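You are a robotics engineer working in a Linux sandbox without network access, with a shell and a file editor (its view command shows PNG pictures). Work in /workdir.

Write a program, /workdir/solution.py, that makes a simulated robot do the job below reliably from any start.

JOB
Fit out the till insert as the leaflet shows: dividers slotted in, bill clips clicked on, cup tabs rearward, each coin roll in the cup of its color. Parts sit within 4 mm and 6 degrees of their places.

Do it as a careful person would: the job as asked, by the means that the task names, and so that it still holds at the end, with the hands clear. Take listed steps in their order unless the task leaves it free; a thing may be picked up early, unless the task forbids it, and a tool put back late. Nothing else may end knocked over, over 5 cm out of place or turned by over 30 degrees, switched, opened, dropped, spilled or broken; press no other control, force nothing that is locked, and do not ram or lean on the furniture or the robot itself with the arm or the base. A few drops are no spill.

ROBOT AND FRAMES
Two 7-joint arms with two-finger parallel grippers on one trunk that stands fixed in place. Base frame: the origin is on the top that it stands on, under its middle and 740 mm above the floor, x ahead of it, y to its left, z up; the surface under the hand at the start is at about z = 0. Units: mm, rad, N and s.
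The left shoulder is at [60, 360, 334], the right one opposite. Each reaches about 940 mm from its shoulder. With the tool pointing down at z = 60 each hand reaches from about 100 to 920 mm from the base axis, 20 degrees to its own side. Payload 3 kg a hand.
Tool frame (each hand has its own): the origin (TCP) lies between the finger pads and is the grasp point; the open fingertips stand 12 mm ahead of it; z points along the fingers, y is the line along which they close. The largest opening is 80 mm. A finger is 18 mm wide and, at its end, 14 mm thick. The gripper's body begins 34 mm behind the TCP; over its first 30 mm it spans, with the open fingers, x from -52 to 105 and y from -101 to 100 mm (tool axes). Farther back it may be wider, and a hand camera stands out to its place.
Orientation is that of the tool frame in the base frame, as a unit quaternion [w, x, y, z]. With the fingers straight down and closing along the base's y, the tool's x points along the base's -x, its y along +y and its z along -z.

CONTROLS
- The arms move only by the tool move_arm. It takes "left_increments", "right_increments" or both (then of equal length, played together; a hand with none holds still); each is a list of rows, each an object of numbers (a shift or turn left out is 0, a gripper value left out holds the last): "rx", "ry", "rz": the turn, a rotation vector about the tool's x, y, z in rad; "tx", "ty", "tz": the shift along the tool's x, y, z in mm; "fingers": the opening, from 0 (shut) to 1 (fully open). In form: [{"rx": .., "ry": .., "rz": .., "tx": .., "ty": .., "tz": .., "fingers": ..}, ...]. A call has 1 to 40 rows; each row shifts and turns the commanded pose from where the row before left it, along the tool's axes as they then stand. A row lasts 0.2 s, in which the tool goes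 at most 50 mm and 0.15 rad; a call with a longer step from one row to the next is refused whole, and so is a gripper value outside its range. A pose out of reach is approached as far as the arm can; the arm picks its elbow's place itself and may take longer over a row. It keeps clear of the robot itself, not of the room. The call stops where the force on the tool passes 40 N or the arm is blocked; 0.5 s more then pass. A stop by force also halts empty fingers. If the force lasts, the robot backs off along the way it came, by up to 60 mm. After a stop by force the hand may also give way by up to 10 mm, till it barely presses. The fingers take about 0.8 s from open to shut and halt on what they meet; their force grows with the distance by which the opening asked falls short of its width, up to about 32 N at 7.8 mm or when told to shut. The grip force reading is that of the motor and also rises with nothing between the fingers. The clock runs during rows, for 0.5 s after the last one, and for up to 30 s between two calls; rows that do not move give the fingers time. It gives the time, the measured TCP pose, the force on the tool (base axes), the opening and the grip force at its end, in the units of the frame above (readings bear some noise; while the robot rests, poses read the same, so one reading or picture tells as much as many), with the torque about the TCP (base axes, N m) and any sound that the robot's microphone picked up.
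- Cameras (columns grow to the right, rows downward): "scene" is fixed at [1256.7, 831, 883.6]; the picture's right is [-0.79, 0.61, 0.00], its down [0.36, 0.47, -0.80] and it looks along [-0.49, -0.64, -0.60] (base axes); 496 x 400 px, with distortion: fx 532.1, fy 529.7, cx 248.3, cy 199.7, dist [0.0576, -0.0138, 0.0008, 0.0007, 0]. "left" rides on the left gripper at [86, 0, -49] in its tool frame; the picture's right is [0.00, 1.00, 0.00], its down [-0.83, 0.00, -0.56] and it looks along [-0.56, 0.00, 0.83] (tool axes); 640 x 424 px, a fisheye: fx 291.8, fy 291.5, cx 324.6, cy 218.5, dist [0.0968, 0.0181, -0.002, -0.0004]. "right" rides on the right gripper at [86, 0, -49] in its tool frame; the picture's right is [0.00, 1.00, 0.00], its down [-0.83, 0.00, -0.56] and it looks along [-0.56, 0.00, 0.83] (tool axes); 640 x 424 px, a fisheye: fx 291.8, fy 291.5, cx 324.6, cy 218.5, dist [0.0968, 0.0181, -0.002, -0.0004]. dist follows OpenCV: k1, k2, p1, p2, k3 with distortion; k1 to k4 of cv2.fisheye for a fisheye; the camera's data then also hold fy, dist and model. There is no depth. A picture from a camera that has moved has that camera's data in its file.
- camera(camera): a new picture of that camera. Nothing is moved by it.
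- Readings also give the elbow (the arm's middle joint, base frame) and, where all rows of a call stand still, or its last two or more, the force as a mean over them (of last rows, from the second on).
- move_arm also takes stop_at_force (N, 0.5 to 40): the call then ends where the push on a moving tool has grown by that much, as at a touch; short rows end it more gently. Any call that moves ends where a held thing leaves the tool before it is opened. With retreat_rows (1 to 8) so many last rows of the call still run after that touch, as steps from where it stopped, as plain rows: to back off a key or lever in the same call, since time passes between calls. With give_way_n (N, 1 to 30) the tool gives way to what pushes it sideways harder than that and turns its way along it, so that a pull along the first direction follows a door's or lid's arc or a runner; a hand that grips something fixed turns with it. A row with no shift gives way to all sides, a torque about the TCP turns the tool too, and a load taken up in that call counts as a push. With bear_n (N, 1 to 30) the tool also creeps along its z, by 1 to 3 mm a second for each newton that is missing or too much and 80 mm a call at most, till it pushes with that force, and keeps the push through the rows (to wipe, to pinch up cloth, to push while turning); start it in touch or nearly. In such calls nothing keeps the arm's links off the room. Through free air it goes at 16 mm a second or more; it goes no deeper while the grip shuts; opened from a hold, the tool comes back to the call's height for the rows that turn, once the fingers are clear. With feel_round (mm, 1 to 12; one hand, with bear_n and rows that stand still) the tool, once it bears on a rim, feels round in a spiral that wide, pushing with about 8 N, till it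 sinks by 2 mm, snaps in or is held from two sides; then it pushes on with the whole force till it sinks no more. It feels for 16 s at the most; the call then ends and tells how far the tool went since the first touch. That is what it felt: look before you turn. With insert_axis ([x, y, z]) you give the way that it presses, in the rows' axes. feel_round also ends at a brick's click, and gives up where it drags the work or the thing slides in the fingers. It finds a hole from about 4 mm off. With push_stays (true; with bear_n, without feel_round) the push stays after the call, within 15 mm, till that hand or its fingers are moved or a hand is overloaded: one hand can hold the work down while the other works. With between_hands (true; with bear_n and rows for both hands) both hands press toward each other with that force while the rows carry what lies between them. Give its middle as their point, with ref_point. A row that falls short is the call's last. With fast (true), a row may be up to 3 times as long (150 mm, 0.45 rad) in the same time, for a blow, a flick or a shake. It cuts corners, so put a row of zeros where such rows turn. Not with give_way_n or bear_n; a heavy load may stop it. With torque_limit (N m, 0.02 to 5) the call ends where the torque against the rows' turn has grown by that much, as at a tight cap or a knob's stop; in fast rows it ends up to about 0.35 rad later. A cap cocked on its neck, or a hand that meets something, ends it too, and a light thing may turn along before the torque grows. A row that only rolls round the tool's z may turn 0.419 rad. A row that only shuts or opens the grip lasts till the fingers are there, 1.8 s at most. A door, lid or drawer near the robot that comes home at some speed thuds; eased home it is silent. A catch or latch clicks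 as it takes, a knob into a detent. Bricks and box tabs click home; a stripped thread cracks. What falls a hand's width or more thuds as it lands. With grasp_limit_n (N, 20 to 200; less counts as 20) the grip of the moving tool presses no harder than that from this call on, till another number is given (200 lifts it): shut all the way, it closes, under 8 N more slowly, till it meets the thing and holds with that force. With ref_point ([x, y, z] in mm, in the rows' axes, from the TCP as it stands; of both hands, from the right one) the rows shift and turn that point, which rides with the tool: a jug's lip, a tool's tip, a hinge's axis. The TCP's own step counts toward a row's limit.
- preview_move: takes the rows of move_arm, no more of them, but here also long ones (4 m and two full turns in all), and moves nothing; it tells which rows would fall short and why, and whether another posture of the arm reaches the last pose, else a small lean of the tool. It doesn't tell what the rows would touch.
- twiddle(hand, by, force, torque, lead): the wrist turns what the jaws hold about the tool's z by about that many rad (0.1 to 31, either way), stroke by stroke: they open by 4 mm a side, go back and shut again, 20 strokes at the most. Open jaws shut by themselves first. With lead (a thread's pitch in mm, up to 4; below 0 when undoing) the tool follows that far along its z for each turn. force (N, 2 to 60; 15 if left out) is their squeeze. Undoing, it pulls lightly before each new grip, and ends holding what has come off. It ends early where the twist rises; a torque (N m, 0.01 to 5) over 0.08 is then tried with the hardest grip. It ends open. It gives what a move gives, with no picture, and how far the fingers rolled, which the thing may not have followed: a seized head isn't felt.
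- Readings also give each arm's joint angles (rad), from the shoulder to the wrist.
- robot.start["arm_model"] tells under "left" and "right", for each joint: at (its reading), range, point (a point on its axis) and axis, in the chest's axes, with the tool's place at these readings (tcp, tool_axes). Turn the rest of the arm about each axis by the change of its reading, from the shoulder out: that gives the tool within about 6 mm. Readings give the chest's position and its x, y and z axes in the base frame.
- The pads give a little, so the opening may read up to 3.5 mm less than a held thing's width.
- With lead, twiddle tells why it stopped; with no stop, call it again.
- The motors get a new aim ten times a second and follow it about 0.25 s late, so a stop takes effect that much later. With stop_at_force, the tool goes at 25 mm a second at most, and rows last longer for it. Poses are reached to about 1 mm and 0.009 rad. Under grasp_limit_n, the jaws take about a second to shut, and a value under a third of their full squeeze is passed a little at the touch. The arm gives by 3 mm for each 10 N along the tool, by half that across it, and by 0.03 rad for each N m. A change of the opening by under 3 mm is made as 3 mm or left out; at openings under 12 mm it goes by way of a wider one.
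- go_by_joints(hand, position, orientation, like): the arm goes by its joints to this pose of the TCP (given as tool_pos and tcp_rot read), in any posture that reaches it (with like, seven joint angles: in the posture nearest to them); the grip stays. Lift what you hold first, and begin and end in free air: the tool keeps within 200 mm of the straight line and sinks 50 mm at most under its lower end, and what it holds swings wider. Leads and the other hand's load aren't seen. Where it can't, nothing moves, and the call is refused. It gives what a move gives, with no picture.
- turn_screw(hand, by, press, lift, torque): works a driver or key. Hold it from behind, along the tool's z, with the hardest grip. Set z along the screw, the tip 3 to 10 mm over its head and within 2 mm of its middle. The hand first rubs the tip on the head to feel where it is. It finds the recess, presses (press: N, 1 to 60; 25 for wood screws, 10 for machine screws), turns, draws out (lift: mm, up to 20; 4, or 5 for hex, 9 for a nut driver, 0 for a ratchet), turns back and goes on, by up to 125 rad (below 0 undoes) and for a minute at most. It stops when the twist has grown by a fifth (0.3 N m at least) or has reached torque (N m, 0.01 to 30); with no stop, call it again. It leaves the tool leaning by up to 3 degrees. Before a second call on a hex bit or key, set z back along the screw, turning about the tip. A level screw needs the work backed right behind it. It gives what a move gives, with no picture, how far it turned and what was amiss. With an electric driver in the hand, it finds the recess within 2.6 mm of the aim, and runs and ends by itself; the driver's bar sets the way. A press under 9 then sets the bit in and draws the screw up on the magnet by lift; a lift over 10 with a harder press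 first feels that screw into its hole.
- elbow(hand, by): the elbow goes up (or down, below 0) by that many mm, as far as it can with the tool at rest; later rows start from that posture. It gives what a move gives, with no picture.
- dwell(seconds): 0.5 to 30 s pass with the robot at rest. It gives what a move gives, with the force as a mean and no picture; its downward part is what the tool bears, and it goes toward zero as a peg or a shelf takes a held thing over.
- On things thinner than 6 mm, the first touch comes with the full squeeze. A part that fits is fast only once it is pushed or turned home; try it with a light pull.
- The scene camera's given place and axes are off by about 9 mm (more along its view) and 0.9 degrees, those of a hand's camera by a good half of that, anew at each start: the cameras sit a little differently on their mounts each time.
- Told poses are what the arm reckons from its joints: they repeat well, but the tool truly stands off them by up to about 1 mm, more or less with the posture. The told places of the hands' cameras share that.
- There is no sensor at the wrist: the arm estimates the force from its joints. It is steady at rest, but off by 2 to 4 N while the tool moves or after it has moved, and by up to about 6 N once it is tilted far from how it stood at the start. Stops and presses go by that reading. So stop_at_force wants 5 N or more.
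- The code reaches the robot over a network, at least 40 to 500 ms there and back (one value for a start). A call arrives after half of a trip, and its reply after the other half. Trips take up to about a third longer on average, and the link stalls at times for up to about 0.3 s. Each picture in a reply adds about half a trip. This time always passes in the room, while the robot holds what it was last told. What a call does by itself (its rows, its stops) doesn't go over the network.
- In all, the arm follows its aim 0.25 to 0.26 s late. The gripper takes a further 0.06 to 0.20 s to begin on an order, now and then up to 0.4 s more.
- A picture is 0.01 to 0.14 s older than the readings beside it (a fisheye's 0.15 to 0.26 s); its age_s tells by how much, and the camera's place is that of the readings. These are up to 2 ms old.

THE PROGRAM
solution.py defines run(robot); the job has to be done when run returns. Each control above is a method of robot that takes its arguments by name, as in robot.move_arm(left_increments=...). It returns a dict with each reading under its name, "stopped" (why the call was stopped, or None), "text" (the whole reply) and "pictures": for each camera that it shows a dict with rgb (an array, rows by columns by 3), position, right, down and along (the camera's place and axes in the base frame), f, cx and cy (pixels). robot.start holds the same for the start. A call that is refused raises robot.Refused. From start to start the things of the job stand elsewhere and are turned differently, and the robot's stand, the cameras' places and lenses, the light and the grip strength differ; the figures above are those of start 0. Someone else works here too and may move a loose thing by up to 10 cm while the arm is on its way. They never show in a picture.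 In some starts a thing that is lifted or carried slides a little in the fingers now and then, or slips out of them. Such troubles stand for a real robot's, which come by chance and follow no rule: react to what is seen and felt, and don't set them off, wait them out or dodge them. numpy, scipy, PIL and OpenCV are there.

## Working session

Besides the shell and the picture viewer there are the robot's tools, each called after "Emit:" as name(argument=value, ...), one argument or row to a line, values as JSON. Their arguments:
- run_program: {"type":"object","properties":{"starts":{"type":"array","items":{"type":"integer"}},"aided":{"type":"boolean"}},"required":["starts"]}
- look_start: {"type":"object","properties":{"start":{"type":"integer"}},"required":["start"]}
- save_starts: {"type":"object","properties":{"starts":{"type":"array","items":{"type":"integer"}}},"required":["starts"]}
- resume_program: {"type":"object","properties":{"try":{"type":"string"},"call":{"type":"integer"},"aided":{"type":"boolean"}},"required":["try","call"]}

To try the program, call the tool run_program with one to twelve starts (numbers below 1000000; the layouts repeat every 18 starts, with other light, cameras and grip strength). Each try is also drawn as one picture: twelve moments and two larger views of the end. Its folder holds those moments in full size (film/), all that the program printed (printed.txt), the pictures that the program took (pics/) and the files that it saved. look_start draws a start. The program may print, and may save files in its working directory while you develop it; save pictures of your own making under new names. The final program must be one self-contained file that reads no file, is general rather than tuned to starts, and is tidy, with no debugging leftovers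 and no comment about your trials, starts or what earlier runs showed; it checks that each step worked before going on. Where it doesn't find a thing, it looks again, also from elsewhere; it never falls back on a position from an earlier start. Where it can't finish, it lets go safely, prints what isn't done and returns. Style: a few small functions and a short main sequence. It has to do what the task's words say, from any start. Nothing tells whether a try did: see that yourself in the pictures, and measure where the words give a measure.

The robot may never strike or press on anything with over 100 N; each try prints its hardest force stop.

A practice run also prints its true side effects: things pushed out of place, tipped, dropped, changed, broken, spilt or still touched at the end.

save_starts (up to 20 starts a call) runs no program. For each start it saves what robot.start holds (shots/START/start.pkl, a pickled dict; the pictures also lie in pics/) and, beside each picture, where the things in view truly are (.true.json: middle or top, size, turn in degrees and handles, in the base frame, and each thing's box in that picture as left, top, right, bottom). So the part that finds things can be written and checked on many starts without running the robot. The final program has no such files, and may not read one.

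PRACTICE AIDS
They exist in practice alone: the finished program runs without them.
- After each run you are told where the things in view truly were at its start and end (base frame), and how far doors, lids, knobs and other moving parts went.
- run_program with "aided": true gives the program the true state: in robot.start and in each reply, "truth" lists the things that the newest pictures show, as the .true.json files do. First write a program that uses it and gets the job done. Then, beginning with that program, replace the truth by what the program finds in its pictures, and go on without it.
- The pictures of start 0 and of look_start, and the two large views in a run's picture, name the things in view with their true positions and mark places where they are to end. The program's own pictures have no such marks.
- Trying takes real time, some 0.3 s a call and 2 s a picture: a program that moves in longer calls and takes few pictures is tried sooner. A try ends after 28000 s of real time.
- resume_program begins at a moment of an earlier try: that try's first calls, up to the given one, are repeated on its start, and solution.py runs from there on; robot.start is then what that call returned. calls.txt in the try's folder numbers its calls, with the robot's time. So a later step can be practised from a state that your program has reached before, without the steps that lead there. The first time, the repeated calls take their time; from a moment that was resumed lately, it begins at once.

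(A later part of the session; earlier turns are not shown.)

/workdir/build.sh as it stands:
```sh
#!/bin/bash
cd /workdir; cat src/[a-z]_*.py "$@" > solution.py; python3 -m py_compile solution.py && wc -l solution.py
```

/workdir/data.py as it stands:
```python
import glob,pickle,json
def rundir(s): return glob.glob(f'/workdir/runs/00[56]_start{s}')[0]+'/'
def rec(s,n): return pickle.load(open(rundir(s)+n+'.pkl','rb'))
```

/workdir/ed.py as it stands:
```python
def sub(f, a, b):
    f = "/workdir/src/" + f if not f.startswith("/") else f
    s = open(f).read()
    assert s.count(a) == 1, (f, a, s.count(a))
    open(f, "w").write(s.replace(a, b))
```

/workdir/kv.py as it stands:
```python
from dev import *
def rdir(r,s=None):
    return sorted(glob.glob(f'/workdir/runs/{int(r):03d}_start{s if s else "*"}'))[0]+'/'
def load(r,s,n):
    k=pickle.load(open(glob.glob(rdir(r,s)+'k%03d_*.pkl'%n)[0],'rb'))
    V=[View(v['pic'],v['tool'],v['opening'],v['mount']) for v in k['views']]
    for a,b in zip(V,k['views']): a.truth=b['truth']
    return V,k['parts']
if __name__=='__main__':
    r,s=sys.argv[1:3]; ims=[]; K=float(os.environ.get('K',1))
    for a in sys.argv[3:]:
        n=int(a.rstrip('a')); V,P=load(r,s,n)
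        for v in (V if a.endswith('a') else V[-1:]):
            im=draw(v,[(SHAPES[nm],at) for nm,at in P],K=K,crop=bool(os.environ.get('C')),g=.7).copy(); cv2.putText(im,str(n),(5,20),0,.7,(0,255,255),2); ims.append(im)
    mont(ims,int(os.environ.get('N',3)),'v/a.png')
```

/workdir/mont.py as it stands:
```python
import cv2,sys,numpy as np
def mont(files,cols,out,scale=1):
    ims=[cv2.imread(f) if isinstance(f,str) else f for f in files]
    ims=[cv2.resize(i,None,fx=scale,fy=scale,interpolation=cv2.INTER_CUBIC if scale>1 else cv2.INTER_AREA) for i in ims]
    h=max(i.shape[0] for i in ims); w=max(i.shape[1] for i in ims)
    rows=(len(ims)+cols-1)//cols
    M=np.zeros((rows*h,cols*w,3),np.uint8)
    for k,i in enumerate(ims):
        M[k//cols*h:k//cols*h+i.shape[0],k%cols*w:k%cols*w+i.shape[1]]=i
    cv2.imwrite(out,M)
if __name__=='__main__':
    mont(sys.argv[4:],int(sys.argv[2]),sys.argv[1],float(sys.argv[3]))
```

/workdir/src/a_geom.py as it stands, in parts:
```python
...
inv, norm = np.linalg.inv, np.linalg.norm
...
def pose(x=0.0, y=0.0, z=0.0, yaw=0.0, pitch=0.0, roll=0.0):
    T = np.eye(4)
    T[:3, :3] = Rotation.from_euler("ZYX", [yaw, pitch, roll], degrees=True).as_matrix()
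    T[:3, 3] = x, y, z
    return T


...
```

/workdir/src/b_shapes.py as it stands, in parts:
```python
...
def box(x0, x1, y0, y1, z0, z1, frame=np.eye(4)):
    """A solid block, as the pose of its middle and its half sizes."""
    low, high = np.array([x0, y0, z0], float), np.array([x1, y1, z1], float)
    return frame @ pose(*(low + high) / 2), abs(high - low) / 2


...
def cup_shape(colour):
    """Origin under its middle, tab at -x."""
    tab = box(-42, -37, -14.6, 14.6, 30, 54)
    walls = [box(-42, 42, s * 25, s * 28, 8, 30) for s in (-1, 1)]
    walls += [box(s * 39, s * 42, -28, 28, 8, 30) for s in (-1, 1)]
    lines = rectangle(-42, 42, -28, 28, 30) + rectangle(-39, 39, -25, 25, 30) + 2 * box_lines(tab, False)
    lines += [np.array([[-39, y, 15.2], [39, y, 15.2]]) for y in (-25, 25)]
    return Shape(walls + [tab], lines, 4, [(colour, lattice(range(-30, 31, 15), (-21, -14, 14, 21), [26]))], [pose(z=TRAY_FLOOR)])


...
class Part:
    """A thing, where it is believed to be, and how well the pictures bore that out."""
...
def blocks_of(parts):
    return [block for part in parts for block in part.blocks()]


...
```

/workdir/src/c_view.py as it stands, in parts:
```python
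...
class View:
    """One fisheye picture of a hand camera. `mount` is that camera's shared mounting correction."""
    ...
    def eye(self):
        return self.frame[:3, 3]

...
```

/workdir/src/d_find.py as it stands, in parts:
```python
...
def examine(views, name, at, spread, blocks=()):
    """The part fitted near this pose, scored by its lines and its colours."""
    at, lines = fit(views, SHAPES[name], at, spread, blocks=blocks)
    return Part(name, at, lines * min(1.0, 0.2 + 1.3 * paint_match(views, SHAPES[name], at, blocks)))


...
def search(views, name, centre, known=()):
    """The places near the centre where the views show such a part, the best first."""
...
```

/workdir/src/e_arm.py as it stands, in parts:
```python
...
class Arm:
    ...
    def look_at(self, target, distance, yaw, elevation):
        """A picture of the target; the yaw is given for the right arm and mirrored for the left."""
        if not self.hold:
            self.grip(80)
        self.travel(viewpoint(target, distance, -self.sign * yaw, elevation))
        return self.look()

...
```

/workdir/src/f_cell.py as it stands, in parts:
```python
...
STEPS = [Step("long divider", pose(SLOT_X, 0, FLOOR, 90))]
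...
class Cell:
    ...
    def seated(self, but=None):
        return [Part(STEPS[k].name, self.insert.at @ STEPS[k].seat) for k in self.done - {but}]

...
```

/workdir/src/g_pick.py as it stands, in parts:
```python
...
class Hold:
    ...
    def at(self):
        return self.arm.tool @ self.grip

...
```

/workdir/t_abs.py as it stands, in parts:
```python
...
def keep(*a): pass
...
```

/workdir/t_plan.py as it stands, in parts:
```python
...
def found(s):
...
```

```bash
cd /workdir && cat src/d_find.py src/e_arm.py src/f_cell.py
```

```text
# ---------------------------------------------------------------- finding parts

CELL, REACH = 1.5, 330


def paint_match(views, shape, at, blocks=()):
    """How well the worst of the shape's colours shows at this pose."""
    worst = 1.0
    for colour, points in shape.paint:
        points = place(at, points)
        seen = [lookup(v.likeness(colour), v.pixels(points)[None])[0, v.shows(points, blocks)] for v in views]
        worst = min(worst, np.concatenate(seen + [[0.5]]).mean())
    return worst


def examine(views, name, at, spread, blocks=()):
    """The part fitted near this pose, scored by its lines and its colours."""
    at, lines = fit(views, SHAPES[name], at, spread, blocks=blocks)
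    return Part(name, at, lines * min(1.0, 0.2 + 1.3 * paint_match(views, SHAPES[name], at, blocks)))


def from_above(views, centre, height, cue, colour):
    """The views laid out on a level plane, x down the rows: edges by direction (two layers), and the colour."""
    steps = np.arange(-REACH, REACH, CELL)
    points = lattice(steps + centre[0], steps + centre[1], [height])
    total, count = 0, 0.3
    for view in views:
        pixels = view.pixels(points).reshape(len(steps), -1, 2)
        seen = view.shows(points).reshape(len(steps), -1, 1)
        edges = edge_field(lookup(shading(view.rgb, cue), pixels))
        layers = np.dstack([edges[..., :2] / edges[..., 2:], lookup(view.likeness(colour), pixels)])
        total, count = total + seen * layers, count + seen
    return cv2.GaussianBlur(np.float32(total / count), (0, 0), 0.8).transpose(2, 0, 1)


def scan(views, shape, rest, centre):
    """The likeliest poses of a shape that rests so, tried at every place and turn near the centre."""
    points, ways = shape.outline(place(inv(rest), (0, 0, 1e4)))
    points, ways = place(rest, points), ways @ rest[:3, :3].T
    colour, spots = shape.paint[0][0], place(rest, shape.paint[0][1])
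    level = np.percentile(points[:, 2], 65)
    keep = (abs(points[:, 2] - level) < 12) & (abs(ways[:, 2]) < 0.7)
    points, ways = points[keep], np.arctan2(ways[keep, 1], ways[keep, 0])
    layers = from_above(views, centre, level, shape.cue, colour)
    spectra, peaks = fft.rfft2(layers), []
    for yaw in np.arange(-180, 180, 200 / shape.size):
        double, stencils = 2 * (ways + np.radians(yaw)), np.zeros(layers.shape, np.float32)
        for stencil, where, weight in zip(stencils, (points, points, spots), (np.cos(double), -np.sin(double), 0.4)):
            cells = np.rint(-place(pose(yaw=yaw), where)[:, :2] / CELL).astype(int)
            np.add.at(stencil, tuple(cells.T), weight / len(where))
        merit = fft.irfft2((fft.rfft2(stencils) * spectra).sum(0))
        for _ in range(4):
            i, j = np.unravel_index(merit.argmax(), merit.shape)
            peaks.append((merit[i, j], pose(*(np.array([i, j]) * CELL - REACH + centre[:2]), 0, yaw) @ rest))
            merit[max(i - 12, 0):i + 12, max(j - 12, 0):j + 12] = -1
    best = []
    for _, at in sorted(peaks, key=lambda peak: -peak[0])[:80]:
        if not any(near(at, other, 15, 25) for other in best):
            best.append(at)
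    return best[:12]


def clip_guesses(views, centre):
    """Poses of clips that join two red spots a clip's length apart."""
    steps = np.arange(-REACH, REACH, 3.0)
    points = lattice(steps + centre[0], steps + centre[1], np.arange(5, 62, 4))
    total, count = 0, 0
    for view in views:
        red, rows = cv2.GaussianBlur(view.likeness("red"), (0, 0), 3.5), np.split(points, len(steps))
        seen = np.concatenate([view.shows(row) for row in rows])
        found = lookup(red, np.array([view.pixels(row) for row in rows])).ravel()
        total, count = total + seen * np.log(found + 0.1), count + seen
    redness, spots = np.exp(total / np.maximum(count, 1)) * (count > 1), []
    while redness.max() > 0.25 and len(spots) < 10:
        spots.append(points[redness.argmax()])
        redness[norm((points - spots[-1]) * (1, 1, 0.6), axis=1) < 17] = 0
    guesses, axis = [], unit(FOOT[:3, 3])
    for head, foot in itertools.permutations(spots, 2):
        if abs(norm(foot - head) - norm(FOOT[:3, 3])) < 12:
            way = unit(foot - head)
            for roll in (0, 90, 180, 270):
                along = pose(*(head + foot) / 2, np.degrees(np.arctan2(way[1], way[0])), -np.degrees(np.arcsin(way[2])), roll)
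                guesses.append(along @ pose(pitch=np.degrees(np.arcsin(axis[2]))) @ pose(*-FOOT[:3, 3] / 2))
    return guesses


def overlap(part, others):
    others = [other for other in others if (other.name == "tray") == (part.name == "tray")]
    return gap(np.array([T[:3, 3] for T, _ in part.blocks()]), blocks_of(others)) < 3


def search(views, name, centre, known=()):
    """The places near the centre where the views show such a part, the best first."""
    shape = SHAPES[name]
    guesses = [at for rest in shape.rests for at in scan(views, shape, rest, centre)]
    spread = [3, 3, 3] + [200 / shape.size] * 3
    if name == "clip":
        guesses, spread = guesses + clip_guesses(views, centre), [3, 3, 4, 5, 5, 5]
    parts = [examine(views, name, at, spread) for at in guesses]
    if name in ("insert", "tray"):
        for moves in ([pose(yaw=yaw) for yaw in (0, 90, 180, 270)], [pose(*xyz) for xyz in lattice((-9, 0, 9), (-9, 0, 9), [0])]):
            best = levelled(max(parts, key=lambda part: part.score).at)
            parts += [examine(views, name, fit(views, shape, best @ move, [9, 9, 5, 0, 0, 2.5])[0], spread) for move in moves]
    for part in parts:
        if part.at[2, 2] < -0.5 or place(part.at, part.shape.corners)[:, 2].min() > 15:
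            part.score *= 0.8
    found = []
    for part in sorted(parts, key=lambda part: -part.score):
        if not overlap(part, found + list(known)):
            found.append(part)
    return found


# ---------------------------------------------------------------- arms

DOWN = pose(pitch=180)
CAMERA = pose(86, 0, -49, pitch=-34.2)
CRUISE, CARRY = 135.0, 190.0


def viewpoint(target, distance, yaw, elevation):
    """The tool pose from which the hand's camera looks at the target."""
    tool = pose(yaw=yaw, pitch=elevation - 55.8) @ DOWN
    return pose(*(target - place(tool @ CAMERA, (0, 0, distance)))) @ tool


class Arm:
    """One arm: the pose last commanded (`aim`), the pose read (`tool`), and what it holds."""

    def __init__(self, robot, side):
        self.robot, self.side, self.sign = robot, side, 1 if side == "left" else -1
        self.mount, self.hold, self.parked, self.heard = np.eye(4), None, False, ""
        self.read(robot.start)
        self.aim = self.tool

    def read(self, reply):
        self.tool = pose(*reply[f"{self.side}_tool_pos"])
        self.tool[:3, :3] = Rotation.from_quat(np.roll(reply[f"{self.side}_tcp_rot"], -1)).as_matrix()
        self.opening, self.push = reply[f"{self.side}_grip_width"], reply[f"{self.side}_wrist_force"][2]
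        self.heard += reply["text"]

    def order(self, control, **arguments):
        """Give an order; says whether the arm carried it out to its end."""
        try:
            reply = control(**arguments)
            self.read(reply)
            through = not reply["stopped"] and near(self.aim, self.tool, 16, 4)
        except self.robot.Refused as refusal:
            log("refused", refusal)
            through = False
        if not through:
            self.aim = self.tool
        return through

    def play(self, rows, **options):
        return self.order(self.robot.move_arm, **{f"{self.side}_increments": rows}, **options)

    def move(self, target, pace=30, **options):
        """Go straight to a near pose; says whether the hand got there."""
        start, whole, rows = self.aim, step_between(self.aim, target), []
        count = min(int(max(norm(whole[:3]) / pace, norm(whole[3:]) / 8)) + 1, 40)
        for share in np.arange(1, count + 1) / count:
            then = start @ nudge(whole * share)
            step, self.aim = step_between(self.aim, then) * np.repeat([1, np.pi / 180], 3), then
            rows.append(dict(zip(("tx", "ty", "tz", "rx", "ry", "rz"), step.tolist())))
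        return self.play(rows, **options)

    def bearing(self, tool):
        return np.degrees(np.arctan2(tool[1, 3] - 360 * self.sign, tool[0, 3] - 60))

    def winding(self, tool):
        """How far the wrist's last joint stands from the middle of its range with the tool at that pose."""
        _, _, z, w = Rotation.from_matrix((tool @ DOWN)[:3, :3]).as_quat()
        return (self.sign * (np.degrees(2 * np.arctan2(z, w)) - self.bearing(tool)) + 225) % 360 - 180

    def swing(self, target):
        """Go by the joints to a pose in free air, and end there with the elbow up."""
        like = np.radians([-self.sign * self.bearing(target), 12, 0, 126, 0, 46, self.winding(target) - 45])
        turn, self.aim = np.roll(Rotation.from_matrix(target[:3, :3]).as_quat(), 1), target
        return self.order(self.robot.go_by_joints, hand=self.side, position=target[:3, 3].tolist(),
                          orientation=turn.tolist(), like=like.tolist())

    def cross(self, target):
        """Swing to a pose; if the joints find no way there, go by way of an upright pose midway."""
        start = self.tool
        if self.swing(target) or not near(self.tool, start, 1, 1):
            return self.aim is target
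        middle = pose(*(start[:3, 3] + target[:3, 3]) / 2 + (0, 0, 30))
        yaw = self.bearing(middle) + self.sign * ((self.winding(start) + self.winding(target)) / 2 - 45)
        return all(self.swing(T) or self.move(T) for T in (middle @ pose(yaw=yaw) @ DOWN, target))

    def travel(self, target):
        """Go up, across and gently down to a pose."""
        self.parked = False
        up, over = (raised(T, max(0, (CARRY if self.hold else CRUISE) - T[2, 3])) for T in (self.aim, target))
        for go, goal in ((self.move, up), (self.cross, over), (functools.partial(self.ease, force=12), target)):
            if not near(self.aim, goal, 0.01, 0.01) and not go(goal):
                raise Trouble(f"the {self.side} hand did not get where it should")

    def slack(self):
        """What must be added to a pose for the tool to stand there."""
        return self.aim @ inv(self.tool)

    def reach(self, target):
        """Go to a near pose in free air, as exactly as the arm can."""
        for _ in range(3):
            if not self.ease(self.slack() @ target, force=12):
                raise Trouble(f"the {self.side} hand was held up")
            if near(self.tool, target, 0.4, 0.2):
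                break

    def ease(self, target, force=8):
        """Go slowly to a near pose; says whether the hand got there without meeting that force."""
        return self.move(target, pace=4, stop_at_force=force)

    def grip(self, opening):
        there = opening > 0 and abs(opening - self.opening) < 1
        return there or self.play([{"fingers": float(min(opening / 80, 1))}])

    def let_go(self):
        self.hold = None
        self.grip(self.opening + 13)
        self.move(self.aim @ pose(z=-50), pace=15)

    def look(self):
        self.read(self.robot.dwell(seconds=0.5))
        return View(self.robot.camera(camera=self.side)["pictures"][self.side], self.tool, self.opening, self.mount)

    def look_at(self, target, distance, yaw, elevation):
        """A picture of the target; the yaw is given for the right arm and mirrored for the left."""
        if not self.hold:
            self.grip(80)
        self.travel(viewpoint(target, distance, -self.sign * yaw, elevation))
        return self.look()

    def park(self):
        if not self.parked:
            self.travel(pose(450, 450 * self.sign, 300, -40 * self.sign) @ DOWN)
            self.parked = True


# ---------------------------------------------------------------- the workplace

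Step = collections.namedtuple("Step", "name seat")
STEPS = [Step("long divider", pose(SLOT_X, 0, FLOOR, 90))]
STEPS += [Step("short divider", pose((LEDGE_X + SLOT_X - 2) / 2, y, FLOOR)) for y in SLOT_YS]
STEPS += [Step("clip", pose(STUD_X, y, WALL_TOP + 8)) for y in STUD_YS]
STEPS += [Step(f"{colour} cup", pose(CUP_X - 0.6, y, FLOOR)) for colour, y in CUP_YS.items()]
STEPS += [Step(f"{colour} roll", pose(CUP_X - 0.6, y, FLOOR + 4.5 + DIAMETERS[colour] / 2)) for colour, y in CUP_YS.items()]
STAGES = [{0}, {1, 2}, {3, 4, 5}, {6, 7, 8, 9}, {10, 11, 12, 13}]
LIKELY, SURE = 0.38, 0.5


def names(numbers):
    return ", ".join(STEPS[k].name for k in sorted(numbers))


class Cell:
    """The two arms, the insert, the numbers of the steps done, the loose things, and grasps that failed."""

    def __init__(self, robot):
        self.left, self.right = Arm(robot, "left"), Arm(robot, "right")
        self.insert, self.done, self.loose, self.failed = None, set(), [], []

    def other(self, arm):
        return self.right if arm is self.left else self.left

    def use(self, arm):
        """Get the other arm out of this one's way."""
        self.other(arm).park()
        return arm

    def arm_for(self, at):
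        return self.left if at[1, 3] > self.insert.at[1, 3] else self.right

    def seated(self, but=None):
        return [Part(STEPS[k].name, self.insert.at @ STEPS[k].seat) for k in self.done - {but}]

    def fit_insert(self, views, blocks=()):
        """The insert's pose as these views show it, or None if it is not where it was."""
        at, score = fit(views, self.insert.shape, self.insert.at, [3, 3, 0.6, 0.15, 0.15, 1],
                        blocks=blocks_of(self.seated()) + list(blocks))
        log("insert", score, step_between(self.insert.at, at)); keep("insert", views, [Part("insert", at)])
        return at if score > 0.4 else None


def find_insert(cell, arm):
    """Look for the insert from above, with the other hand if this one is full."""
    arm, found = cell.use(cell.other(arm) if arm.hold else arm), []
    for target, yaw in (((510, 0, 0), 0), ((540, 120, 0), 30), ((540, -120, 0), 60)):
        found += search([arm.look_at(target, 400, yaw, 85)], "insert", target)
        best = max(found, key=lambda part: part.score)
        log("find insert", best.score, best.at)
        if best.score > 0.45:
            break
    if best.score < 0.25:
        raise Trouble("the insert is not in sight")
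    cell.insert = Part("insert", levelled(best.at))


def calibrate_camera(cell, arm):
    for _ in range(3):
        middle = place(cell.insert.at, (0, 0, 20))
        views = [cell.use(arm).look_at(middle, *how)
                 for how in ((270, 0, 85), (250, -50, 62), (250, 70, 60), (250, 170, 62), (270, 170, 85))]
        for guess in itertools.chain([cell.insert], (search([view], "insert", middle)[0] for view in views)):
            at = calibrate(views, Part("insert", levelled(guess.at)))
            scores = [agreement([view], cell.insert.shape, at) for view in views]
            log("calibrated", arm.side, np.array(scores) * 10, step_between(np.eye(4), arm.mount), at)
            if min(scores) > SURE:
                cell.insert.at = levelled(at)
                return
            arm.mount[:] = np.eye(4)
        find_insert(cell, arm)
    raise Trouble("the pictures of the insert do not agree")


def serves(parts, numbers):
    return any(part.name == STEPS[k].name and part.score > SURE for part in parts for k in numbers)


def survey(cell, numbers, turn):
    """Look over both trays for the loose parts, and further until one for these steps has been seen."""
    wanted = collections.Counter(["tray"] + [step.name for k, step in enumerate(STEPS) if k not in cell.done])
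    found = []
    for count, (x, y) in enumerate(((30, -290), (30, 290), (0, 0), (-80, -520), (-80, 520))):
        sure = [part for part in found if part.score > SURE]
        missing = wanted - collections.Counter(part.name for part in sure)
        if count >= 2 and serves(found, numbers):
            break
        arm, centre = cell.use(cell.left if y > 0 else cell.right), cell.insert.at[:3, 3] + (x, y, 0)
        views = [arm.look_at(centre + (20, aside, 0), 340, turn, elevation)
                 for aside, elevation in ((-80, 85), (80, 85), (0, 62))]
        for name in filter(missing.get, SHAPES):
            parts = search(views, name, centre, cell.seated() + [part for part in found if part.score > SURE])
            found += [part for part in parts if part.score > LIKELY]
            log("survey", y, name, *[(round(p.score, 2), p.at) for p in parts[:wanted[name] + 1] if p.score > .25])
        keep("survey", views, found)
    cell.loose = []
    for part in sorted(found, key=lambda part: -part.score):
        if wanted[part.name] and not overlap(part, cell.loose):
            cell.loose.append(part)
            wanted[part.name] -= 1


def sits_home(cell, views, k):
    """Whether the views show the part of step k in its place."""
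    name, seat = STEPS[k].name, cell.insert.at @ STEPS[k].seat
    blocks = blocks_of(cell.seated(but=k) + [cell.insert])
    guesses = [seat] + [seat @ pose(z=15, pitch=tilt) for tilt in (-9, 9) if "divider" in name]
    found = max((examine(views, name, at, [2.5] * 6, blocks) for at in guesses), key=lambda part: part.score)
    off = step_between(seat, found.at) * ((0.5, 0.5, 0.5, 0, 0.5, 0.5) if found.kind == "roll" else 1)
    log("home?", name, found.score, off); keep("home", views, [found])
    return found.score > 0.25 and norm(off[:3]) < 4 and norm(off[3:]) < 6


def misplaced(cell, arm, numbers):
    """Look at the insert, and from other sides if need be: which of these steps' parts are not in place."""
    for sides in (((260, 0, 82), (260, 100, 52)), ((230, 60, 80), (260, -30, 58), (260, 160, 60))):
        views = [cell.use(arm).look_at(place(cell.insert.at, (20, 0, 20)), *how) for how in sides]
        at = cell.fit_insert(views)
        if at is None:
            find_insert(cell, arm)
            continue
        cell.insert.at = levelled(at)
        numbers = {k for k in numbers if not sits_home(cell, views, k)}
        if not numbers:
            break
    return numbers
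```

```bash
cd /workdir && cat src/g_pick.py src/h_seat.py
```

```text
# ---------------------------------------------------------------- picking

# The tool's pose in the part's frame, the opening beforehand, the width held, and how unwelcome the grasp is.
Grasp = collections.namedtuple("Grasp", "tool opening width cost", defaults=[0])
REGRASP = 3
BY_THE_HEAD = Grasp(pose(0, 0, 8, 180) @ DOWN, 34, 20)
TABLE = box(-1000, 2000, -1500, 1500, -100, 2)


def hand_points(opening):
    """Points on the fingers, the gripper's body and the camera, in the tool frame."""
    across = np.outer((-1, 1), opening / 2 + np.array([0, 3.5, 7, 10.5, 14])).ravel()
    return np.r_[lattice(np.linspace(-9, 9, 6), across, np.arange(12, -34, -4)),
                 lattice((-10, 0, 10), np.outer((-1, 1), opening / 2 + np.array([20, 27])).ravel(), [-22]),
                 lattice((-25, -8, 8, 25), np.linspace(-100, 100, 15), [-34]),
                 lattice(np.linspace(40, 105, 6), (-20, 0, 20), [-34])]


def grasps(part):
    """The ways to take the part, the preferred ones first."""
    if part.kind == "divider":
        return [Grasp(pose(x, 0, 31, yaw) @ DOWN, 20, 4) for x in (0, 8, -8, 16, -16) for yaw in (0, 180)]
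    if part.kind == "cup":
        by_faces = [Grasp(pose(-39.5, 0, 51, yaw) @ DOWN, 22, 5) for yaw in (90, -90)]
        return by_faces + [Grasp(pose(-36.5, 0, 51, yaw) @ DOWN, 42, 29.5, 2) for yaw in (180, 0)]
    if part.kind == "roll":
        width = 2 * part.shape.radius
        return [Grasp(pose(x, 0, 8, yaw) @ DOWN, width + room, width)
                for x in (0, 10, -10) for room in (16, 8) for yaw in (0, 180)]
    sideways = pose(roll=-90 if part.at[2, 1] > 0 else 90)
    by_strip = [Grasp(STRIP @ sideways @ pose(x, 0, height, 180) @ DOWN, opening, 3, REGRASP)
                for height in (7, 9) for opening in (16, 11) for x in (66, 71, 76, 61)]
    by_foot = [Grasp(FOOT @ sideways @ pose(4, 0, height, 180) @ DOWN, opening, 9, REGRASP)
               for height in (7, 9) for opening in (20, 15)]
    upright = [Grasp(frame @ pose(0, 0, height, 180) @ DOWN, width + 12, width, REGRASP)
               for frame, width in ((FOOT, 17.5), (STRIP @ pose(65), 14)) for height in (6, 9)]
    return [BY_THE_HEAD, BY_THE_HEAD._replace(opening=28)] + by_strip + by_foot + upright


def lean(tool):
    return np.degrees(np.arccos(np.clip(-tool[2, 2], -1, 1)))


def rate(cell, part, grasp, seat):
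    """The merit of a grasp: room for the hand, a hand that points down, and a wrist that is little wound."""
    arm, tool = cell.arm_for(part.at), part.at @ grasp.tool
    others = [cell.insert] + cell.seated() + [other for other in cell.loose if other is not part]
    room = gap(place(tool, hand_points(grasp.opening)), blocks_of(others) + [TABLE])
    winding = max(abs(arm.winding(T)) for T in [tool] + [cell.insert.at @ seat @ grasp.tool] * (grasp.cost < REGRASP))
    failures = sum(near(tool, other, 8, 15) for other in cell.failed)
    return (min(room, 4) + 0.03 * tool[2, 3] - 3 * failures
            - 0.01 * winding - 0.1 * max(winding - 150, 0) - 0.5 * max(lean(tool) - 30, 0))


def choose(cell, numbers):
    """The one of these steps that is easiest now, with its part and grasp."""
    options = [(rate(cell, part, grasp, STEPS[k].seat) - grasp.cost - 0.04 * rank - 0.5 * k, k, part, grasp)
               for k in numbers for part in cell.loose if part.name == STEPS[k].name
               for rank, grasp in enumerate(grasps(part)) if lean(part.at @ grasp.tool) < 40]
    if not options:
        raise Trouble(f"no {names(numbers)} is in sight")
    merit, k, part, grasp = max(options, key=lambda option: option[0])
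    log("grasp", k, part.name, merit + 0.5 * k, part.at, grasp.tool, grasp[1:])
    return k, part, grasp


class Hold:
    """A part in a hand: its pose in the tool frame (`grip`), and a tool pose at which it can be put down (`rest`)."""

    def __init__(self, arm, part, grasp):
        self.arm, self.part, self.grasp, self.rest = arm, part, grasp, arm.tool
        self.grip = inv(arm.tool) @ part.at

    @property
    def at(self):
        return self.arm.tool @ self.grip

    def tool_for(self, at):
        return at @ inv(self.grip)

    def check(self):
        if not max(self.grasp.width - 3.6, 0.9) < self.arm.opening < self.grasp.width + 2.5:
            raise Trouble(f"the {self.part.name} is not in the hand")

    def measure(self, view, spread=(3, 1, 3, 0.3, 3, 1)):
        """See how the part sits between the pads, where it can slide and swing."""
        self.check()
        tool, swings = self.arm.tool, (0, -8, 8) if spread[4] else (0,)
        fits = [fit([view], self.part.shape, tool @ pose(pitch=swing) @ self.grip, spread, tool) for swing in swings]
        at, score = max(fits, key=lambda result: result[1] - 0.005 * apart(self.at, result[0])[1])
        log("in hand", self.part.name, score, step_between(np.eye(4), inv(tool) @ at @ inv(self.grip)), "w", self.arm.opening)
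        keep("hand", [view], [Part(self.part.name, at)])
        self.part.at, self.grip = at, inv(tool) @ at
        if score < 0.33 or (self.part.kind != "roll" and not near(self.grip, inv(self.grasp.tool), 40, 14)):
            raise Trouble(f"the {self.part.name} has slipped in the hand")


def shut(arm, opening):
    """Shut the fingers; where their tips catch on something, do it a little higher."""
    for _ in range(3):
        if arm.grip(0):
            return
        arm.grip(opening)
        arm.move(arm.aim @ pose(z=-2))
    raise Trouble("the fingers catch on something")


def take(arm, part, grasp, spread, blocks):
    """Close in on the part, placing it anew from each picture on the way, and shut the fingers on it."""
    arm.grip(grasp.opening)
    arm.travel(part.at @ grasp.tool @ pose(z=-90))
    views = []
    for share, back in ((1, 36), (0.5, 28)):
        views.append(arm.look())
        at, _ = fit(views, part.shape, part.at, share * np.array(spread), blocks=blocks)
        score = agreement(views[-1:], part.shape, at, blocks)
        log("refit", part.name, score, step_between(pose(*part.at[:3, 3]), at @ inv(part.at) @ pose(*part.at[:3, 3])))
        keep("refit", views, [Part(part.name, at)])
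        if score < 0.36:
            raise Trouble(f"the {part.name} is not where it was")
        part.at = Part(part.name, at).at
        arm.reach(part.at @ grasp.tool @ pose(z=-back))
    target = part.at @ grasp.tool
    if not arm.ease(arm.slack() @ target):
        log("touched early", step_between(target, arm.tool))
        if not near(arm.tool, target, 5, 4):
            raise Trouble(f"something is in the way of the {part.name}")
        arm.move(arm.aim @ pose(z=-1))
    shut(arm, grasp.opening)
    part.at = arm.tool @ inv(grasp.tool @ nudge(step_between(target, arm.tool) * [1, 0, 1, 0, 1, 0]))
    hold = Hold(arm, part, grasp)
    log("closed", part.name, arm.opening, step_between(target, arm.tool))
    hold.check()
    arm.hold = hold
    return hold


def pick(cell, part, grasp):
    arm, others = cell.use(cell.arm_for(part.at)), [other for other in cell.loose if other is not part]
    cell.failed.append(part.at @ grasp.tool)
    hold = take(arm, part, grasp, (4, 4, 3, 2, 2, 2.5), blocks_of(others))
    cell.loose = others
    arm.move(raised(arm.aim, 45), pace=12)
    hold.check()
    cell.failed.pop()
    return hold


def hand_over(cell, hold, seat):
    """Pass a clip that was taken from its side to the other hand, which takes it by its head."""
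    giver, taker = hold.arm, cell.other(hold.arm)
    tilted = pose(560, cell.insert.at[1, 3], CARRY + 15, roll=45 * giver.sign)
    spot = min((tilted @ pose(yaw=yaw) @ pose(-45) for yaw in (0, 180)), key=lambda at: hold.tool_for(at)[2, 2])
    giver.travel(hold.tool_for(spot))
    taker.grip(BY_THE_HEAD.opening)
    taker.travel(hold.at @ BY_THE_HEAD.tool @ pose(z=-90))
    view = taker.look()
    view.screens += hand_blocks(giver.tool, giver.opening)
    hold.measure(view, (4, 3, 4, 1.5, 3, 1.5))
    taken = take(taker, hold.part, BY_THE_HEAD, (3, 3, 3, 2, 2, 2), hand_blocks(giver.tool, giver.opening))
    taken.rest = taken.tool_for(cell.insert.at @ seat)
    giver.let_go()
    giver.move(giver.aim @ pose(20, 0, -60))
    cell.use(taker)
    return taken


def by_way_of_rail(cell, hold):
    """Set a clip whose head had no room for the fingers on a free stretch of the rail, and take it by its head."""
    trays, others = ([part for part in cell.loose if (part.name == "tray") == is_tray] for is_tray in (True, False))
    if not trays:
        raise Trouble("the tray is not in sight")
    spots = [Part("clip", levelled(trays[0].at) @ pose(29.5, y, 43)) for y in range(-15, 101, 10)]
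    spot = max(spots, key=lambda spot: min(gap(place(spot.at, spot.shape.points), blocks_of(others)), 60))
    hold.measure(hold.arm.look())
    hold.rest = hold.tool_for(spot.at)
    put_down(hold.arm)
    return pick(cell, spot, BY_THE_HEAD)


def put_down(arm):
    """Lower what the hand holds until it rests, and let go. A clip that hangs is drawn along to lay it down."""
    hold = arm.hold
    if hold and arm.opening > 0.9:
        with contextlib.suppress(Trouble):
            arm.travel(raised(hold.rest, CARRY - hold.rest[2, 3]))
        down = raised(arm.aim, hold.rest[2, 3] - arm.aim[2, 3])
        arm.ease(down)
        hang = arm.tool[2, 3] - down[2, 3]
        log("put down", hang)
        if hang > 35 and hold.part.kind == "clip":
            outward = unit(place(hold.rest @ inv(hold.grasp.tool), (45, 0, -15))[:2] - hold.rest[:2, 3])
            arm.move(raised(down, hang + 15))
            arm.move(pose(*outward * hang) @ arm.aim, pace=15)
            arm.ease(raised(arm.aim, -50))
            arm.move(raised(down, arm.aim[2, 3] - down[2, 3]), pace=2.5, bear_n=7)
            log("laid down", step_between(down, arm.tool))
    if hold or not arm.parked:
        arm.let_go()


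# ---------------------------------------------------------------- seating

def watch_divider(cell, hold, insert):
    """Have the other hand's camera measure the divider from the side, against the insert."""
    across = 125 if hold.part.name == "long divider" else 90
    view = cell.other(hold.arm).look_at(hold.at[:3, 3], 345, across, 35)
    view.screens += hand_blocks(hold.arm.tool, hold.arm.opening)
    seen = cell.fit_insert([view], hold.part.blocks())
    if seen is None:
        raise Trouble("the insert is not where it was")
    view.told = insert @ inv(seen) @ view.told
    hold.measure(view, (4, 0, 3, 0, 3, 0))


def line_up(cell, hold, seat, height):
    """Hover over the seat and measure the held part against the insert; gives the seat as the hand sees it."""
    arm, divider = hold.arm, hold.part.kind == "divider"
    for _ in range(4):
        hover = raised(hold.tool_for(cell.insert.at @ seat), height)
        cell.use(arm).travel(hover)
        view = arm.look()
        hold.measure(view, *[(0, 1, 0, 0.1, 0, 0.5)] * divider)
        insert = cell.fit_insert([view], hold.part.blocks())
        if insert is None:
            find_insert(cell, arm)
            continue
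        cell.insert.at = levelled(insert)
        if divider:
            watch_divider(cell, hold, insert)
            hold.measure(view, (0, 0.5, 0, 0.1, 0, 0.3))
        if near(hover, raised(hold.tool_for(insert @ seat), height), 6, 5):
            return insert @ seat
    raise Trouble(f"the {hold.part.name} could not be lined up")


def height_over(hold, seat):
    return hold.at[2, 3] - seat[2, 3]


def seat_divider(cell, hold, seat):
    """Dip one end into its slot, slide it to the slot's back, then bring the other end down."""
    arm, seat = hold.arm, line_up(cell, hold, seat, 55)
    half, end = hold.part.shape.blocks[0][1][0], 1 if seat[0, 0] > -0.5 else -1

    def tilted(slide, height, dip):
        corner, slope = pose(end * half), end * np.degrees(dip / half / 2)
        return hold.tool_for(seat @ pose(end * slide, 0, height) @ corner @ pose(pitch=slope) @ inv(corner))

    arm.reach(tilted(-2, 40, 11))
    slack = arm.slack()
    for stage in ((-2, 25, 11), (2.3, 25, 11), (2.3, 23, 0), (1, 18, 0), (0.5, -4, 0)):
        through = arm.ease(slack @ tilted(*stage), force=14)
        log("stage", stage, through, step_between(seat, hold.at))
        if not through:
            break
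    return height_over(hold, seat) < 3


def seat_clip(cell, hold, seat):
    """Set the head on its stud, feeling round for it if need be, and press until it clicks."""
    arm, seat = hold.arm, line_up(cell, hold, seat, 25)
    arm.reach(hold.tool_for(raised(seat, 11)))
    arm.heard = ""
    arm.ease(arm.slack() @ hold.tool_for(raised(seat, -3)))
    log("touch", step_between(seat, hold.at))
    if height_over(hold, seat) > 4.5:
        arm.play([{}] * 3, bear_n=30, feel_round=4)
        log("felt", step_between(seat, hold.at))
    for _ in range(12):
        if "snap" not in arm.heard and arm.push < 28:
            arm.move(raised(arm.aim, -1.5))
            log("pressed", step_between(seat, hold.at), arm.push, arm.tool[2, 3] - arm.aim[2, 3])
    arm.move(arm.tool)
    return "snap" in arm.heard


def seat_cup(cell, hold, seat):
    arm, seat = hold.arm, line_up(cell, hold, seat, 60)
    arm.reach(hold.tool_for(raised(seat, 36)))
    through = arm.ease(arm.slack() @ hold.tool_for(raised(seat, -3)))
    log("down", through, step_between(seat, hold.at))
    return height_over(hold, seat) < 3.5


def seat_roll(cell, hold, seat):
    """Lower the roll into its cup as far as the rim lets the fingertips go."""
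    arm, seat = hold.arm, line_up(cell, hold, seat, 70)
    tool = hold.tool_for(seat)
    tool = raised(tool, FLOOR + 30 + 13.5 - tool[2, 3])
    arm.reach(raised(tool, 12))
    through = arm.ease(arm.slack() @ tool)
    log("down", through, step_between(seat, hold.at))
    return near(arm.tool, tool, 4, 4)


SEATING = {"divider": seat_divider, "clip": seat_clip, "cup": seat_cup, "roll": seat_roll}


def seat_part(cell, hold, seat):
    """Seat the held part, lining it up anew if it does not go home, and let go of it."""
    arm, part = hold.arm, hold.part
    if part.kind == "roll" or part.name == "short divider":
        seat = min((seat, seat @ pose(yaw=180)), key=lambda at: abs(arm.winding(hold.tool_for(cell.insert.at @ at))))
    for shift in ((0, 0), (-1.5, 0), (-0.5, 1.2), (-0.5, -1.2)):
        home = SEATING[part.kind](cell, hold, pose(*shift) @ seat)
        hold.check()
        if home:
            arm.let_go()
            return
        arm.move(raised(arm.aim, 40), pace=8)
        find_insert(cell, arm)
    raise Trouble(f"the {part.name} does not go home")


# ---------------------------------------------------------------- the job

def do_step(cell, k, part, grasp):
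    hold = pick(cell, part, grasp)
    if grasp.cost == REGRASP:
        on_its_side = abs(hold.grip[2, 1]) > 0.5
        hold = hand_over(cell, hold, STEPS[k].seat) if on_its_side else by_way_of_rail(cell, hold)
    seat_part(cell, hold, STEPS[k].seat)
    if misplaced(cell, hold.arm, {k}):
        raise Trouble(f"the {part.name} is not in its place")
    cell.done.add(k)


def free_hands(cell):
    for arm in sorted((cell.left, cell.right), key=lambda arm: arm.hold is not None):
        put_down(arm)
        arm.park()


def do_one_of(cell, numbers):
    """Do one of these steps; after a mishap, free the hands, look at everything anew and try again."""
    for attempt, turn in enumerate((0, 30, -30, 60, 0, 30, -30, 60)):
        try:
            if attempt:
                free_hands(cell)
                find_insert(cell, cell.right)
            if attempt or not serves(cell.loose, numbers):
                survey(cell, numbers, turn)
            return do_step(cell, *choose(cell, numbers))
        except Trouble as trouble:
            print(f"Trying again: {trouble}."); log("TROUBLE", trouble)
    raise Trouble("too many attempts have failed")


def run(robot):
    cell, everything = Cell(robot), set(range(len(STEPS)))
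    try:
        find_insert(cell, cell.left)
        for arm in (cell.left, cell.right):
            calibrate_camera(cell, arm)
        for _ in range(3):
            for stage in STAGES:
                while stage - cell.done:
                    do_one_of(cell, stage - cell.done)
            cell.done -= misplaced(cell, cell.right, everything)
            if cell.done == everything:
                break
    except Trouble as trouble:
        print(f"Giving up: {trouble}.")
    with contextlib.suppress(Trouble):
        free_hands(cell)
    print("Done." if cell.done == everything else f"Not done: {names(everything - cell.done)}.")
```

```bash
cd /workdir && cat st.py | head -50; cat ed.py; cat exp.sh; cat lg.sh; cat x2.py; python3 st.py 028 025
```

```text
# stats of logged scores: st.py run [run ...]
import sys,glob,re,collections,numpy as np
D=collections.defaultdict(list)
for r in sys.argv[1:]:
    for f in sorted(glob.glob(f'/workdir/runs/{int(r):03d}_start*/log.txt')):
        tag=f.split('/')[-2].replace('_start',':')
        for l in open(f):
            m=re.match(r'\s*(\d+) c\d+ (refit|in hand|home\?|insert|find insert) ?([a-z ]*?) ?(\d\.\d\d)',l)
            if m: D[m[2],(m[3].split() or [''])[-1]].append((float(m[4]),tag+'@'+m[1]))
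for k in sorted(D):
    v=sorted(D[k]); print(k,len(v),'med %.2f'%v[len(v)//2][0],' '.join('%.2f(%s)'%x for x in v[:5]))
def sub(f, a, b):
    f = "/workdir/src/" + f if not f.startswith("/") else f
    s = open(f).read()
    assert s.count(a) == 1, (f, a, s.count(a))
    open(f, "w").write(s.replace(a, b))
#!/bin/bash
# exp.sh tail.py : src + dbg + experiment that redefines _run
cd /workdir; cat src/[a-z]_*.py dbg.py "$1" > solution.py; python3 -m py_compile solution.py
#!/bin/bash
# lg.sh run start from_time to_time
f=$(ls -d /workdir/runs/$(printf %03d $1)_start$2)/log.txt
awk -v a=$3 -v b=$4 '$1>=a && $1<=b' $f | grep -v -E "\.\. [a-z_]+ None stops so far: [0-9]+, the hardest at [0-9]+ N$" | sed -E 's/stopped in row ([0-9]+) \((left|right) hand\): the force on the tool changed by as much as was asked; the commanded pose now lies on the row.s line, as far along as the tool got/TOUCH r\1/g; s/ time: .*//; s/ +/ /g' | awk '/ kept /{printf " #%s", $4; next} {printf "\n%s", substr($0,1,'${W:-170}')}'; echo


def _run(robot):
    cell = Cell(robot); arm = cell.right; cell.left.parked = True
    import pickle
    arm.mount[:] = pickle.load(open("/workdir/runs/028_start49/k101_survey.pkl", "rb"))["views"][0]["mount"]
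    cell.insert = Part("insert", pose(524.5, -50, 0)); cell.done = set(range(13))
    def pos():
        T = robot.camera(camera="right")["truth"]
        print([(t["name"][:10], t["centre"]) for t in T if t["name"] in ("dollar roll", "dollar cup", "till insert")])
    misplaced(cell, arm, {13}); pos()
    for k, shift, force in ((13, 5, 4), (13, -4, 6), (13, 4, 8)):
        seat = cell.insert.at @ STEPS[k].seat
        top = seat @ pose(5, 0, 13.5 + 12) @ DOWN
        arm.grip(10); arm.travel(raised(top, 30)); arm.reach(raised(top, 4))
        print(arm.ease(raised(arm.aim, -10), force=5), step_between(top, arm.tool))
        print(arm.move(pose(shift) @ arm.aim, pace=0.7, bear_n=force), step_between(top, arm.tool))
        arm.move(raised(arm.aim, 60)); pos()
('find insert', '') 44 med 0.61 0.37(028:56@883) 0.38(028:56@979) 0.39(028:56@941) 0.39(028:56@999) 0.40(028:56@960)
('home?', 'clip') 90 med 0.72 0.48(025:48@442) 0.56(028:56@399) 0.57(028:49@366) 0.61(028:56@459) 0.63(025:36@420)
('home?', 'cup') 120 med 0.76 0.58(025:36@882) 0.60(025:36@882) 0.60(025:36@882) 0.62(028:57@1286) 0.63(028:55@1128)
('home?', 'divider') 90 med 0.70 0.53(028:55@210) 0.55(028:57@1286) 0.55(028:57@1286) 0.59(025:49@1251) 0.60(025:37@214)
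('home?', 'roll') 117 med 0.59 0.38(028:52@978) 0.45(025:49@1251) 0.45(028:55@1128) 0.46(025:49@1077) 0.47(025:50@1149)
('in hand', 'clip') 68 med 0.76 0.22(028:53@586) 0.53(025:37@602) 0.62(025:37@654) 0.63(028:57@737) 0.64(028:55@590)
('in hand', 'cup') 65 med 0.76 0.57(028:57@895) 0.65(028:57@837) 0.67(025:49@670) 0.67(028:57@955) 0.68(025:50@758)
('in hand', 'divider') 147 med 0.66 0.40(028:57@187) 0.41(028:55@250) 0.45(028:54@225) 0.45(028:57@323) 0.47(028:54@287)
('in hand', 'roll') 62 med 0.64 0.19(025:49@816) 0.56(025:37@1191) 0.56(025:37@1310) 0.56(025:38@930) 0.56(025:42@909)
('insert', '') 508 med 0.67 0.46(025:36@655) 0.46(025:36@706) 0.46(028:57@837) 0.47(028:57@1075) 0.48(025:50@936)
('refit', 'clip') 140 med 0.75 0.31(028:53@457) 0.35(025:37@373) 0.43(025:37@703) 0.45(028:53@838) 0.48(025:37@366)
('refit', 'cup') 132 med 0.80 0.07(025:46@628) 0.11(025:37@916) 0.66(028:57@993) 0.67(025:50@731) 0.70(025:42@733)
('refit', 'divider') 96 med 0.77 0.60(028:53@163) 0.61(025:49@144) 0.64(025:37@300) 0.65(028:54@145) 0.66(025:37@160)
('refit', 'roll') 149 med 0.73 0.10(028:56@871) 0.11(028:51@787) 0.12(025:49@1090) 0.26(028:49@1790) 0.28(028:49@1154)
```

```bash
cd /workdir && cat kv2.py; ls runs; ls runs/028_start56 | tail -30; du -sh runs; df -h /workdir | tail -1
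```

```text
from kv import *
ims=[]; K=float(os.environ.get('K',1))
for a in sys.argv[1:]:
    f=a.split(':'); r,s,n=f[:3]; V,P=load(r,s,int(n)); v=V[int(f[3]) if len(f)>3 else -1]
    im=draw(v,[(SHAPES[nm],at) for nm,at in P] if not os.environ.get('RAW') else [],K=K,crop=bool(os.environ.get('C')),g=.7).copy(); cv2.putText(im,a,(5,20),0,.7,(0,255,255),2); ims.append(im)
mont(ims,int(os.environ.get('N',3)),'v/a.png')
002_start3
003_start2
004_start4
005_start18
005_start19
005_start20
005_start21
005_start22
005_start23
005_start24
005_start25
005_start26
006_start27
006_start28
006_start29
006_start30
006_start31
006_start32
006_start33
006_start34
006_start35
010_start31
011_start31
012_start31
013_start31
014_start20
015_start19
015_start31
016_start19
016_start24
016_start32
016_start35
017_start32
018_start32
019_start32
020_start24
021_start24
021_start27
021_start28
021_start32
022_start18
022_start20
022_start21
022_start22
022_start23
022_start25
023_start22
023_start26
023_start29
023_start30
023_start33
023_start34
024_start36
024_start37
024_start38
024_start39
024_start40
024_start41
024_start42
024_start43
024_start44
024_start45
024_start46
024_start47
025_start36
025_start37
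025_start38
025_start42
025_start46
025_start48
025_start49
025_start50
026_start49
027_start49
028_start49
028_start51
028_start52
028_start53
028_start54
028_start55
028_start56
028_start57
029_start49
k060_refit.pkl
k061_refit.pkl
k062_hand.pkl
k063_insert.pkl
k064_insert.pkl
k065_home.pkl
k066_refit.pkl
k067_refit.pkl
k068_hand.pkl
k069_insert.pkl
k070_insert.pkl
k071_home.pkl
k072_refit.pkl
k073_refit.pkl
k074_hand.pkl
k075_insert.pkl
k076_insert.pkl
k077_home.pkl
k078_refit.pkl
k079_refit.pkl
k080_hand.pkl
k081_insert.pkl
k082_insert.pkl
k083_home.pkl
k084_refit.pkl
k085_refit.pkl
log.txt
pics
printed.txt
solution.py
8.0G	runs
/dev/vda        252G  9.4G   72G  12% /
```

```bash
cd /workdir && cp -r src src_bak_1230 && cat > /tmp/e.py <<'EOF'
import sys; sys.path.insert(0,'/workdir')
from ed import sub
sub("b_shapes.py", '''    walls += [box(s * 39, s * 42, -28, 28, 8, 30) for s in (-1, 1)]
''', '''    walls += [box(s * 39, s * 42, -28, 28, 8, 30) for s in (-1, 1)] + [box(-38, 38, -24, 24, 0, 4)]
''')
sub("f_cell.py", '''    def seated(self, but=None):
        return [Part(STEPS[k].name, self.insert.at @ STEPS[k].seat) for k in self.done - {but}]
''', '''    def seated(self, but=None, insert=None):
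        return [Part(STEPS[k].name, (insert or self.insert).at @ STEPS[k].seat) for k in self.done - {but}]
''')
sub("f_cell.py", '''    for target, yaw in (((510, 0, 0), 0), ((540, 120, 0), 30), ((540, -120, 0), 60)):
        found += search([arm.look_at(target, 400, yaw, 85)], "insert", target)
        best = max(found, key=lambda part: part.score)
''', '''    for x, aside, yaw in ((510, 0, 0), (510, 60, 30), (480, 100, 60)):
        target = (x, aside * arm.sign, 0)
        views = [arm.look_at(target, 400, yaw, 85)]
        for guess in filter(None, (search(views, "insert", target)[0], cell.insert)):
            found.append(examine(views, "insert", guess.at, [3, 3, 3, 1, 1, 1], blocks_of(cell.seated(insert=guess))))
        best = max(found, key=lambda part: part.score); keep("find", views, found)
''')
EOF
python3 /tmp/e.py && ./build.sh && cat kv.py | head -40; ls runs/028_start56/pics | tail -12; grep -n "find insert" runs/028_start56/log.txt
```

```text
1206 solution.py
from dev import *
def rdir(r,s=None):
    return sorted(glob.glob(f'/workdir/runs/{int(r):03d}_start{s if s else "*"}'))[0]+'/'
def load(r,s,n):
    k=pickle.load(open(glob.glob(rdir(r,s)+'k%03d_*.pkl'%n)[0],'rb'))
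    V=[View(v['pic'],v['tool'],v['opening'],v['mount']) for v in k['views']]
    for a,b in zip(V,k['views']): a.truth=b['truth']
    return V,k['parts']
if __name__=='__main__':
    r,s=sys.argv[1:3]; ims=[]; K=float(os.environ.get('K',1))
    for a in sys.argv[3:]:
        n=int(a.rstrip('a')); V,P=load(r,s,n)
        for v in (V if a.endswith('a') else V[-1:]):
            im=draw(v,[(SHAPES[nm],at) for nm,at in P],K=K,crop=bool(os.environ.get('C')),g=.7).copy(); cv2.putText(im,str(n),(5,20),0,.7,(0,255,255),2); ims.append(im)
    mont(ims,int(os.environ.get('N',3)),'v/a.png')
581_right.json
581_right.png
591_right.json
591_right.png
602_right.json
602_right.png
612_right.json
612_right.png
622_right.json
622_right.png
631_scene.json
631_scene.png
17:   7 c4 find insert 0.66 <548.9 65.9 -7.4 | -0.1 -0.2 -0.2>
299: 883 c514 find insert 0.37 <542.4 71.3 -0.7 | 0.5 0.2 0.5>
305: 902 c522 find insert 0.42 <542.3 74.0 -3.0 | 0.4 -0.5 -0.9>
311: 922 c530 find insert 0.44 <542.3 73.7 -3.1 | 0.5 -0.6 -0.7>
317: 941 c538 find insert 0.39 <542.4 71.2 -0.9 | 0.7 0.4 0.5>
323: 960 c546 find insert 0.40 <542.4 71.2 -0.8 | 0.5 0.4 0.5>
329: 979 c554 find insert 0.38 <542.2 73.9 -3.2 | 0.4 -0.5 -0.8>
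335: 999 c562 find insert 0.39 <542.2 70.8 -0.5 | 0.5 0.2 0.5>
```

```bash
cd /workdir && cat dev.py | head -30; cat > /tmp/t.py <<'EOF'
import sys; sys.path.insert(0,'/workdir')
from kv import *
import json
V,P=load(28,56,85); v0=V[0]
k=pickle.load(open(glob.glob(rdir(28,56)+'k085_*.pkl')[0],'rb'))['views'][0]
rel=inv(v0.told)@k['tool']
print(k['pic'].keys())
for n in (581,591,602,612,622):
    j=json.load(open(rdir(28,56)+f'pics/{n}_right.json')); 
    j['rgb']=cv2.imread(rdir(28,56)+f'pics/{n}_right.png')[...,::-1].copy()
    v=View(j,np.eye(4),80,k['mount']); v=View(j,v.told@rel,80,k['mount'])
    g=search([v],'insert',(510,0,0))[0]
    done=range(13)
    for g in (g,Part('insert',pose(542.5,71.5,0))):
        bl=blocks_of([Part(STEPS[q].name,g.at@STEPS[q].seat) for q in done])
        e=examine([v],'insert',g.at,[3,3,3,1,1,1],bl)
        print(n,round(g.score,2),round(e.score,2),e.at[:3,3].round(1),end=' | ')
    print()
EOF
python3 /tmp/t.py
```

```text
import glob,pickle,os,sys,time
os.environ['OPENBLAS_NUM_THREADS']='1'
for f in sorted(glob.glob('/workdir/src/[a-z]_*.py')): exec(compile(open(f).read(),f,'exec'))
from data import rec,rundir
from mont import mont
np.set_printoptions(suppress=True,precision=2,linewidth=160)
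def toolof(read,h):
    T=pose(*read[h+'_tool_pos']); q=read[h+'_tcp_rot']; T[:3,:3]=Rotation.from_quat([q[1],q[2],q[3],q[0]]).as_matrix(); return T
def getview(s,n,mount):
    r=rec(s,n); h='left' if n[0]=='L' else 'right'
    return View(r['pic'],toolof(r['read'],h),80,mount)
def truth(s):
    out={}
    for n in ['L0','LT0','LT1','LT2','RT0','RT1','RT2']:
        for t in rec(s,n)['truth']: out[(t['name'],round(t['centre'][0]/6),round(t['centre'][1]/6))]=t
    return list(out.values())
def draw(view,items,K=2,crop=True,g=0.6,pad=25):
    im=(255*(view.rgb/255)**g).astype(np.uint8)[:,:,::-1]; im=cv2.resize(im,None,fx=K,fy=K,interpolation=cv2.INTER_CUBIC); A=[]
    for shape,at in items:
        t=Trace(view,shape,at,2)
        for q in (t.pixels+.5)*K: cv2.circle(im,(int(q[0]),int(q[1])),1,(0,255,255),-1); A.append(q)
    if crop and A:
        A=np.array(A); lo=np.maximum(A.min(0)-pad,0).astype(int); hi=(A.max(0)+pad).astype(int); im=im[lo[1]:hi[1],lo[0]:hi[0]]
    return im
dict_keys(['position', 'right', 'down', 'along', 'f', 'cx', 'cy', 'fy', 'dist', 'model', 'age_s', 'rgb'])
581 0.39 0.58 [529.6  70.1  -3.1] | 581 0.0 0.36 [543.3  70.2  -1.5] | 
591 0.37 0.57 [529.5  70.2  -3.5] | 591 0.0 0.38 [540.4  70.3  -2.1] | 
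602 0.38 0.58 [529.4  70.4  -3.5] | 602 0.0 0.34 [542.1  70.4  -1.5] | 
612 0.36 0.56 [529.5  70.4  -3.3] | 612 0.0 0.35 [543.1  70.4  -1.3] | 
622 0.37 0.58 [529.2  70.1  -3.3] | 622 0.0 0.35 [543.1  70.1  -1.3] | 
```

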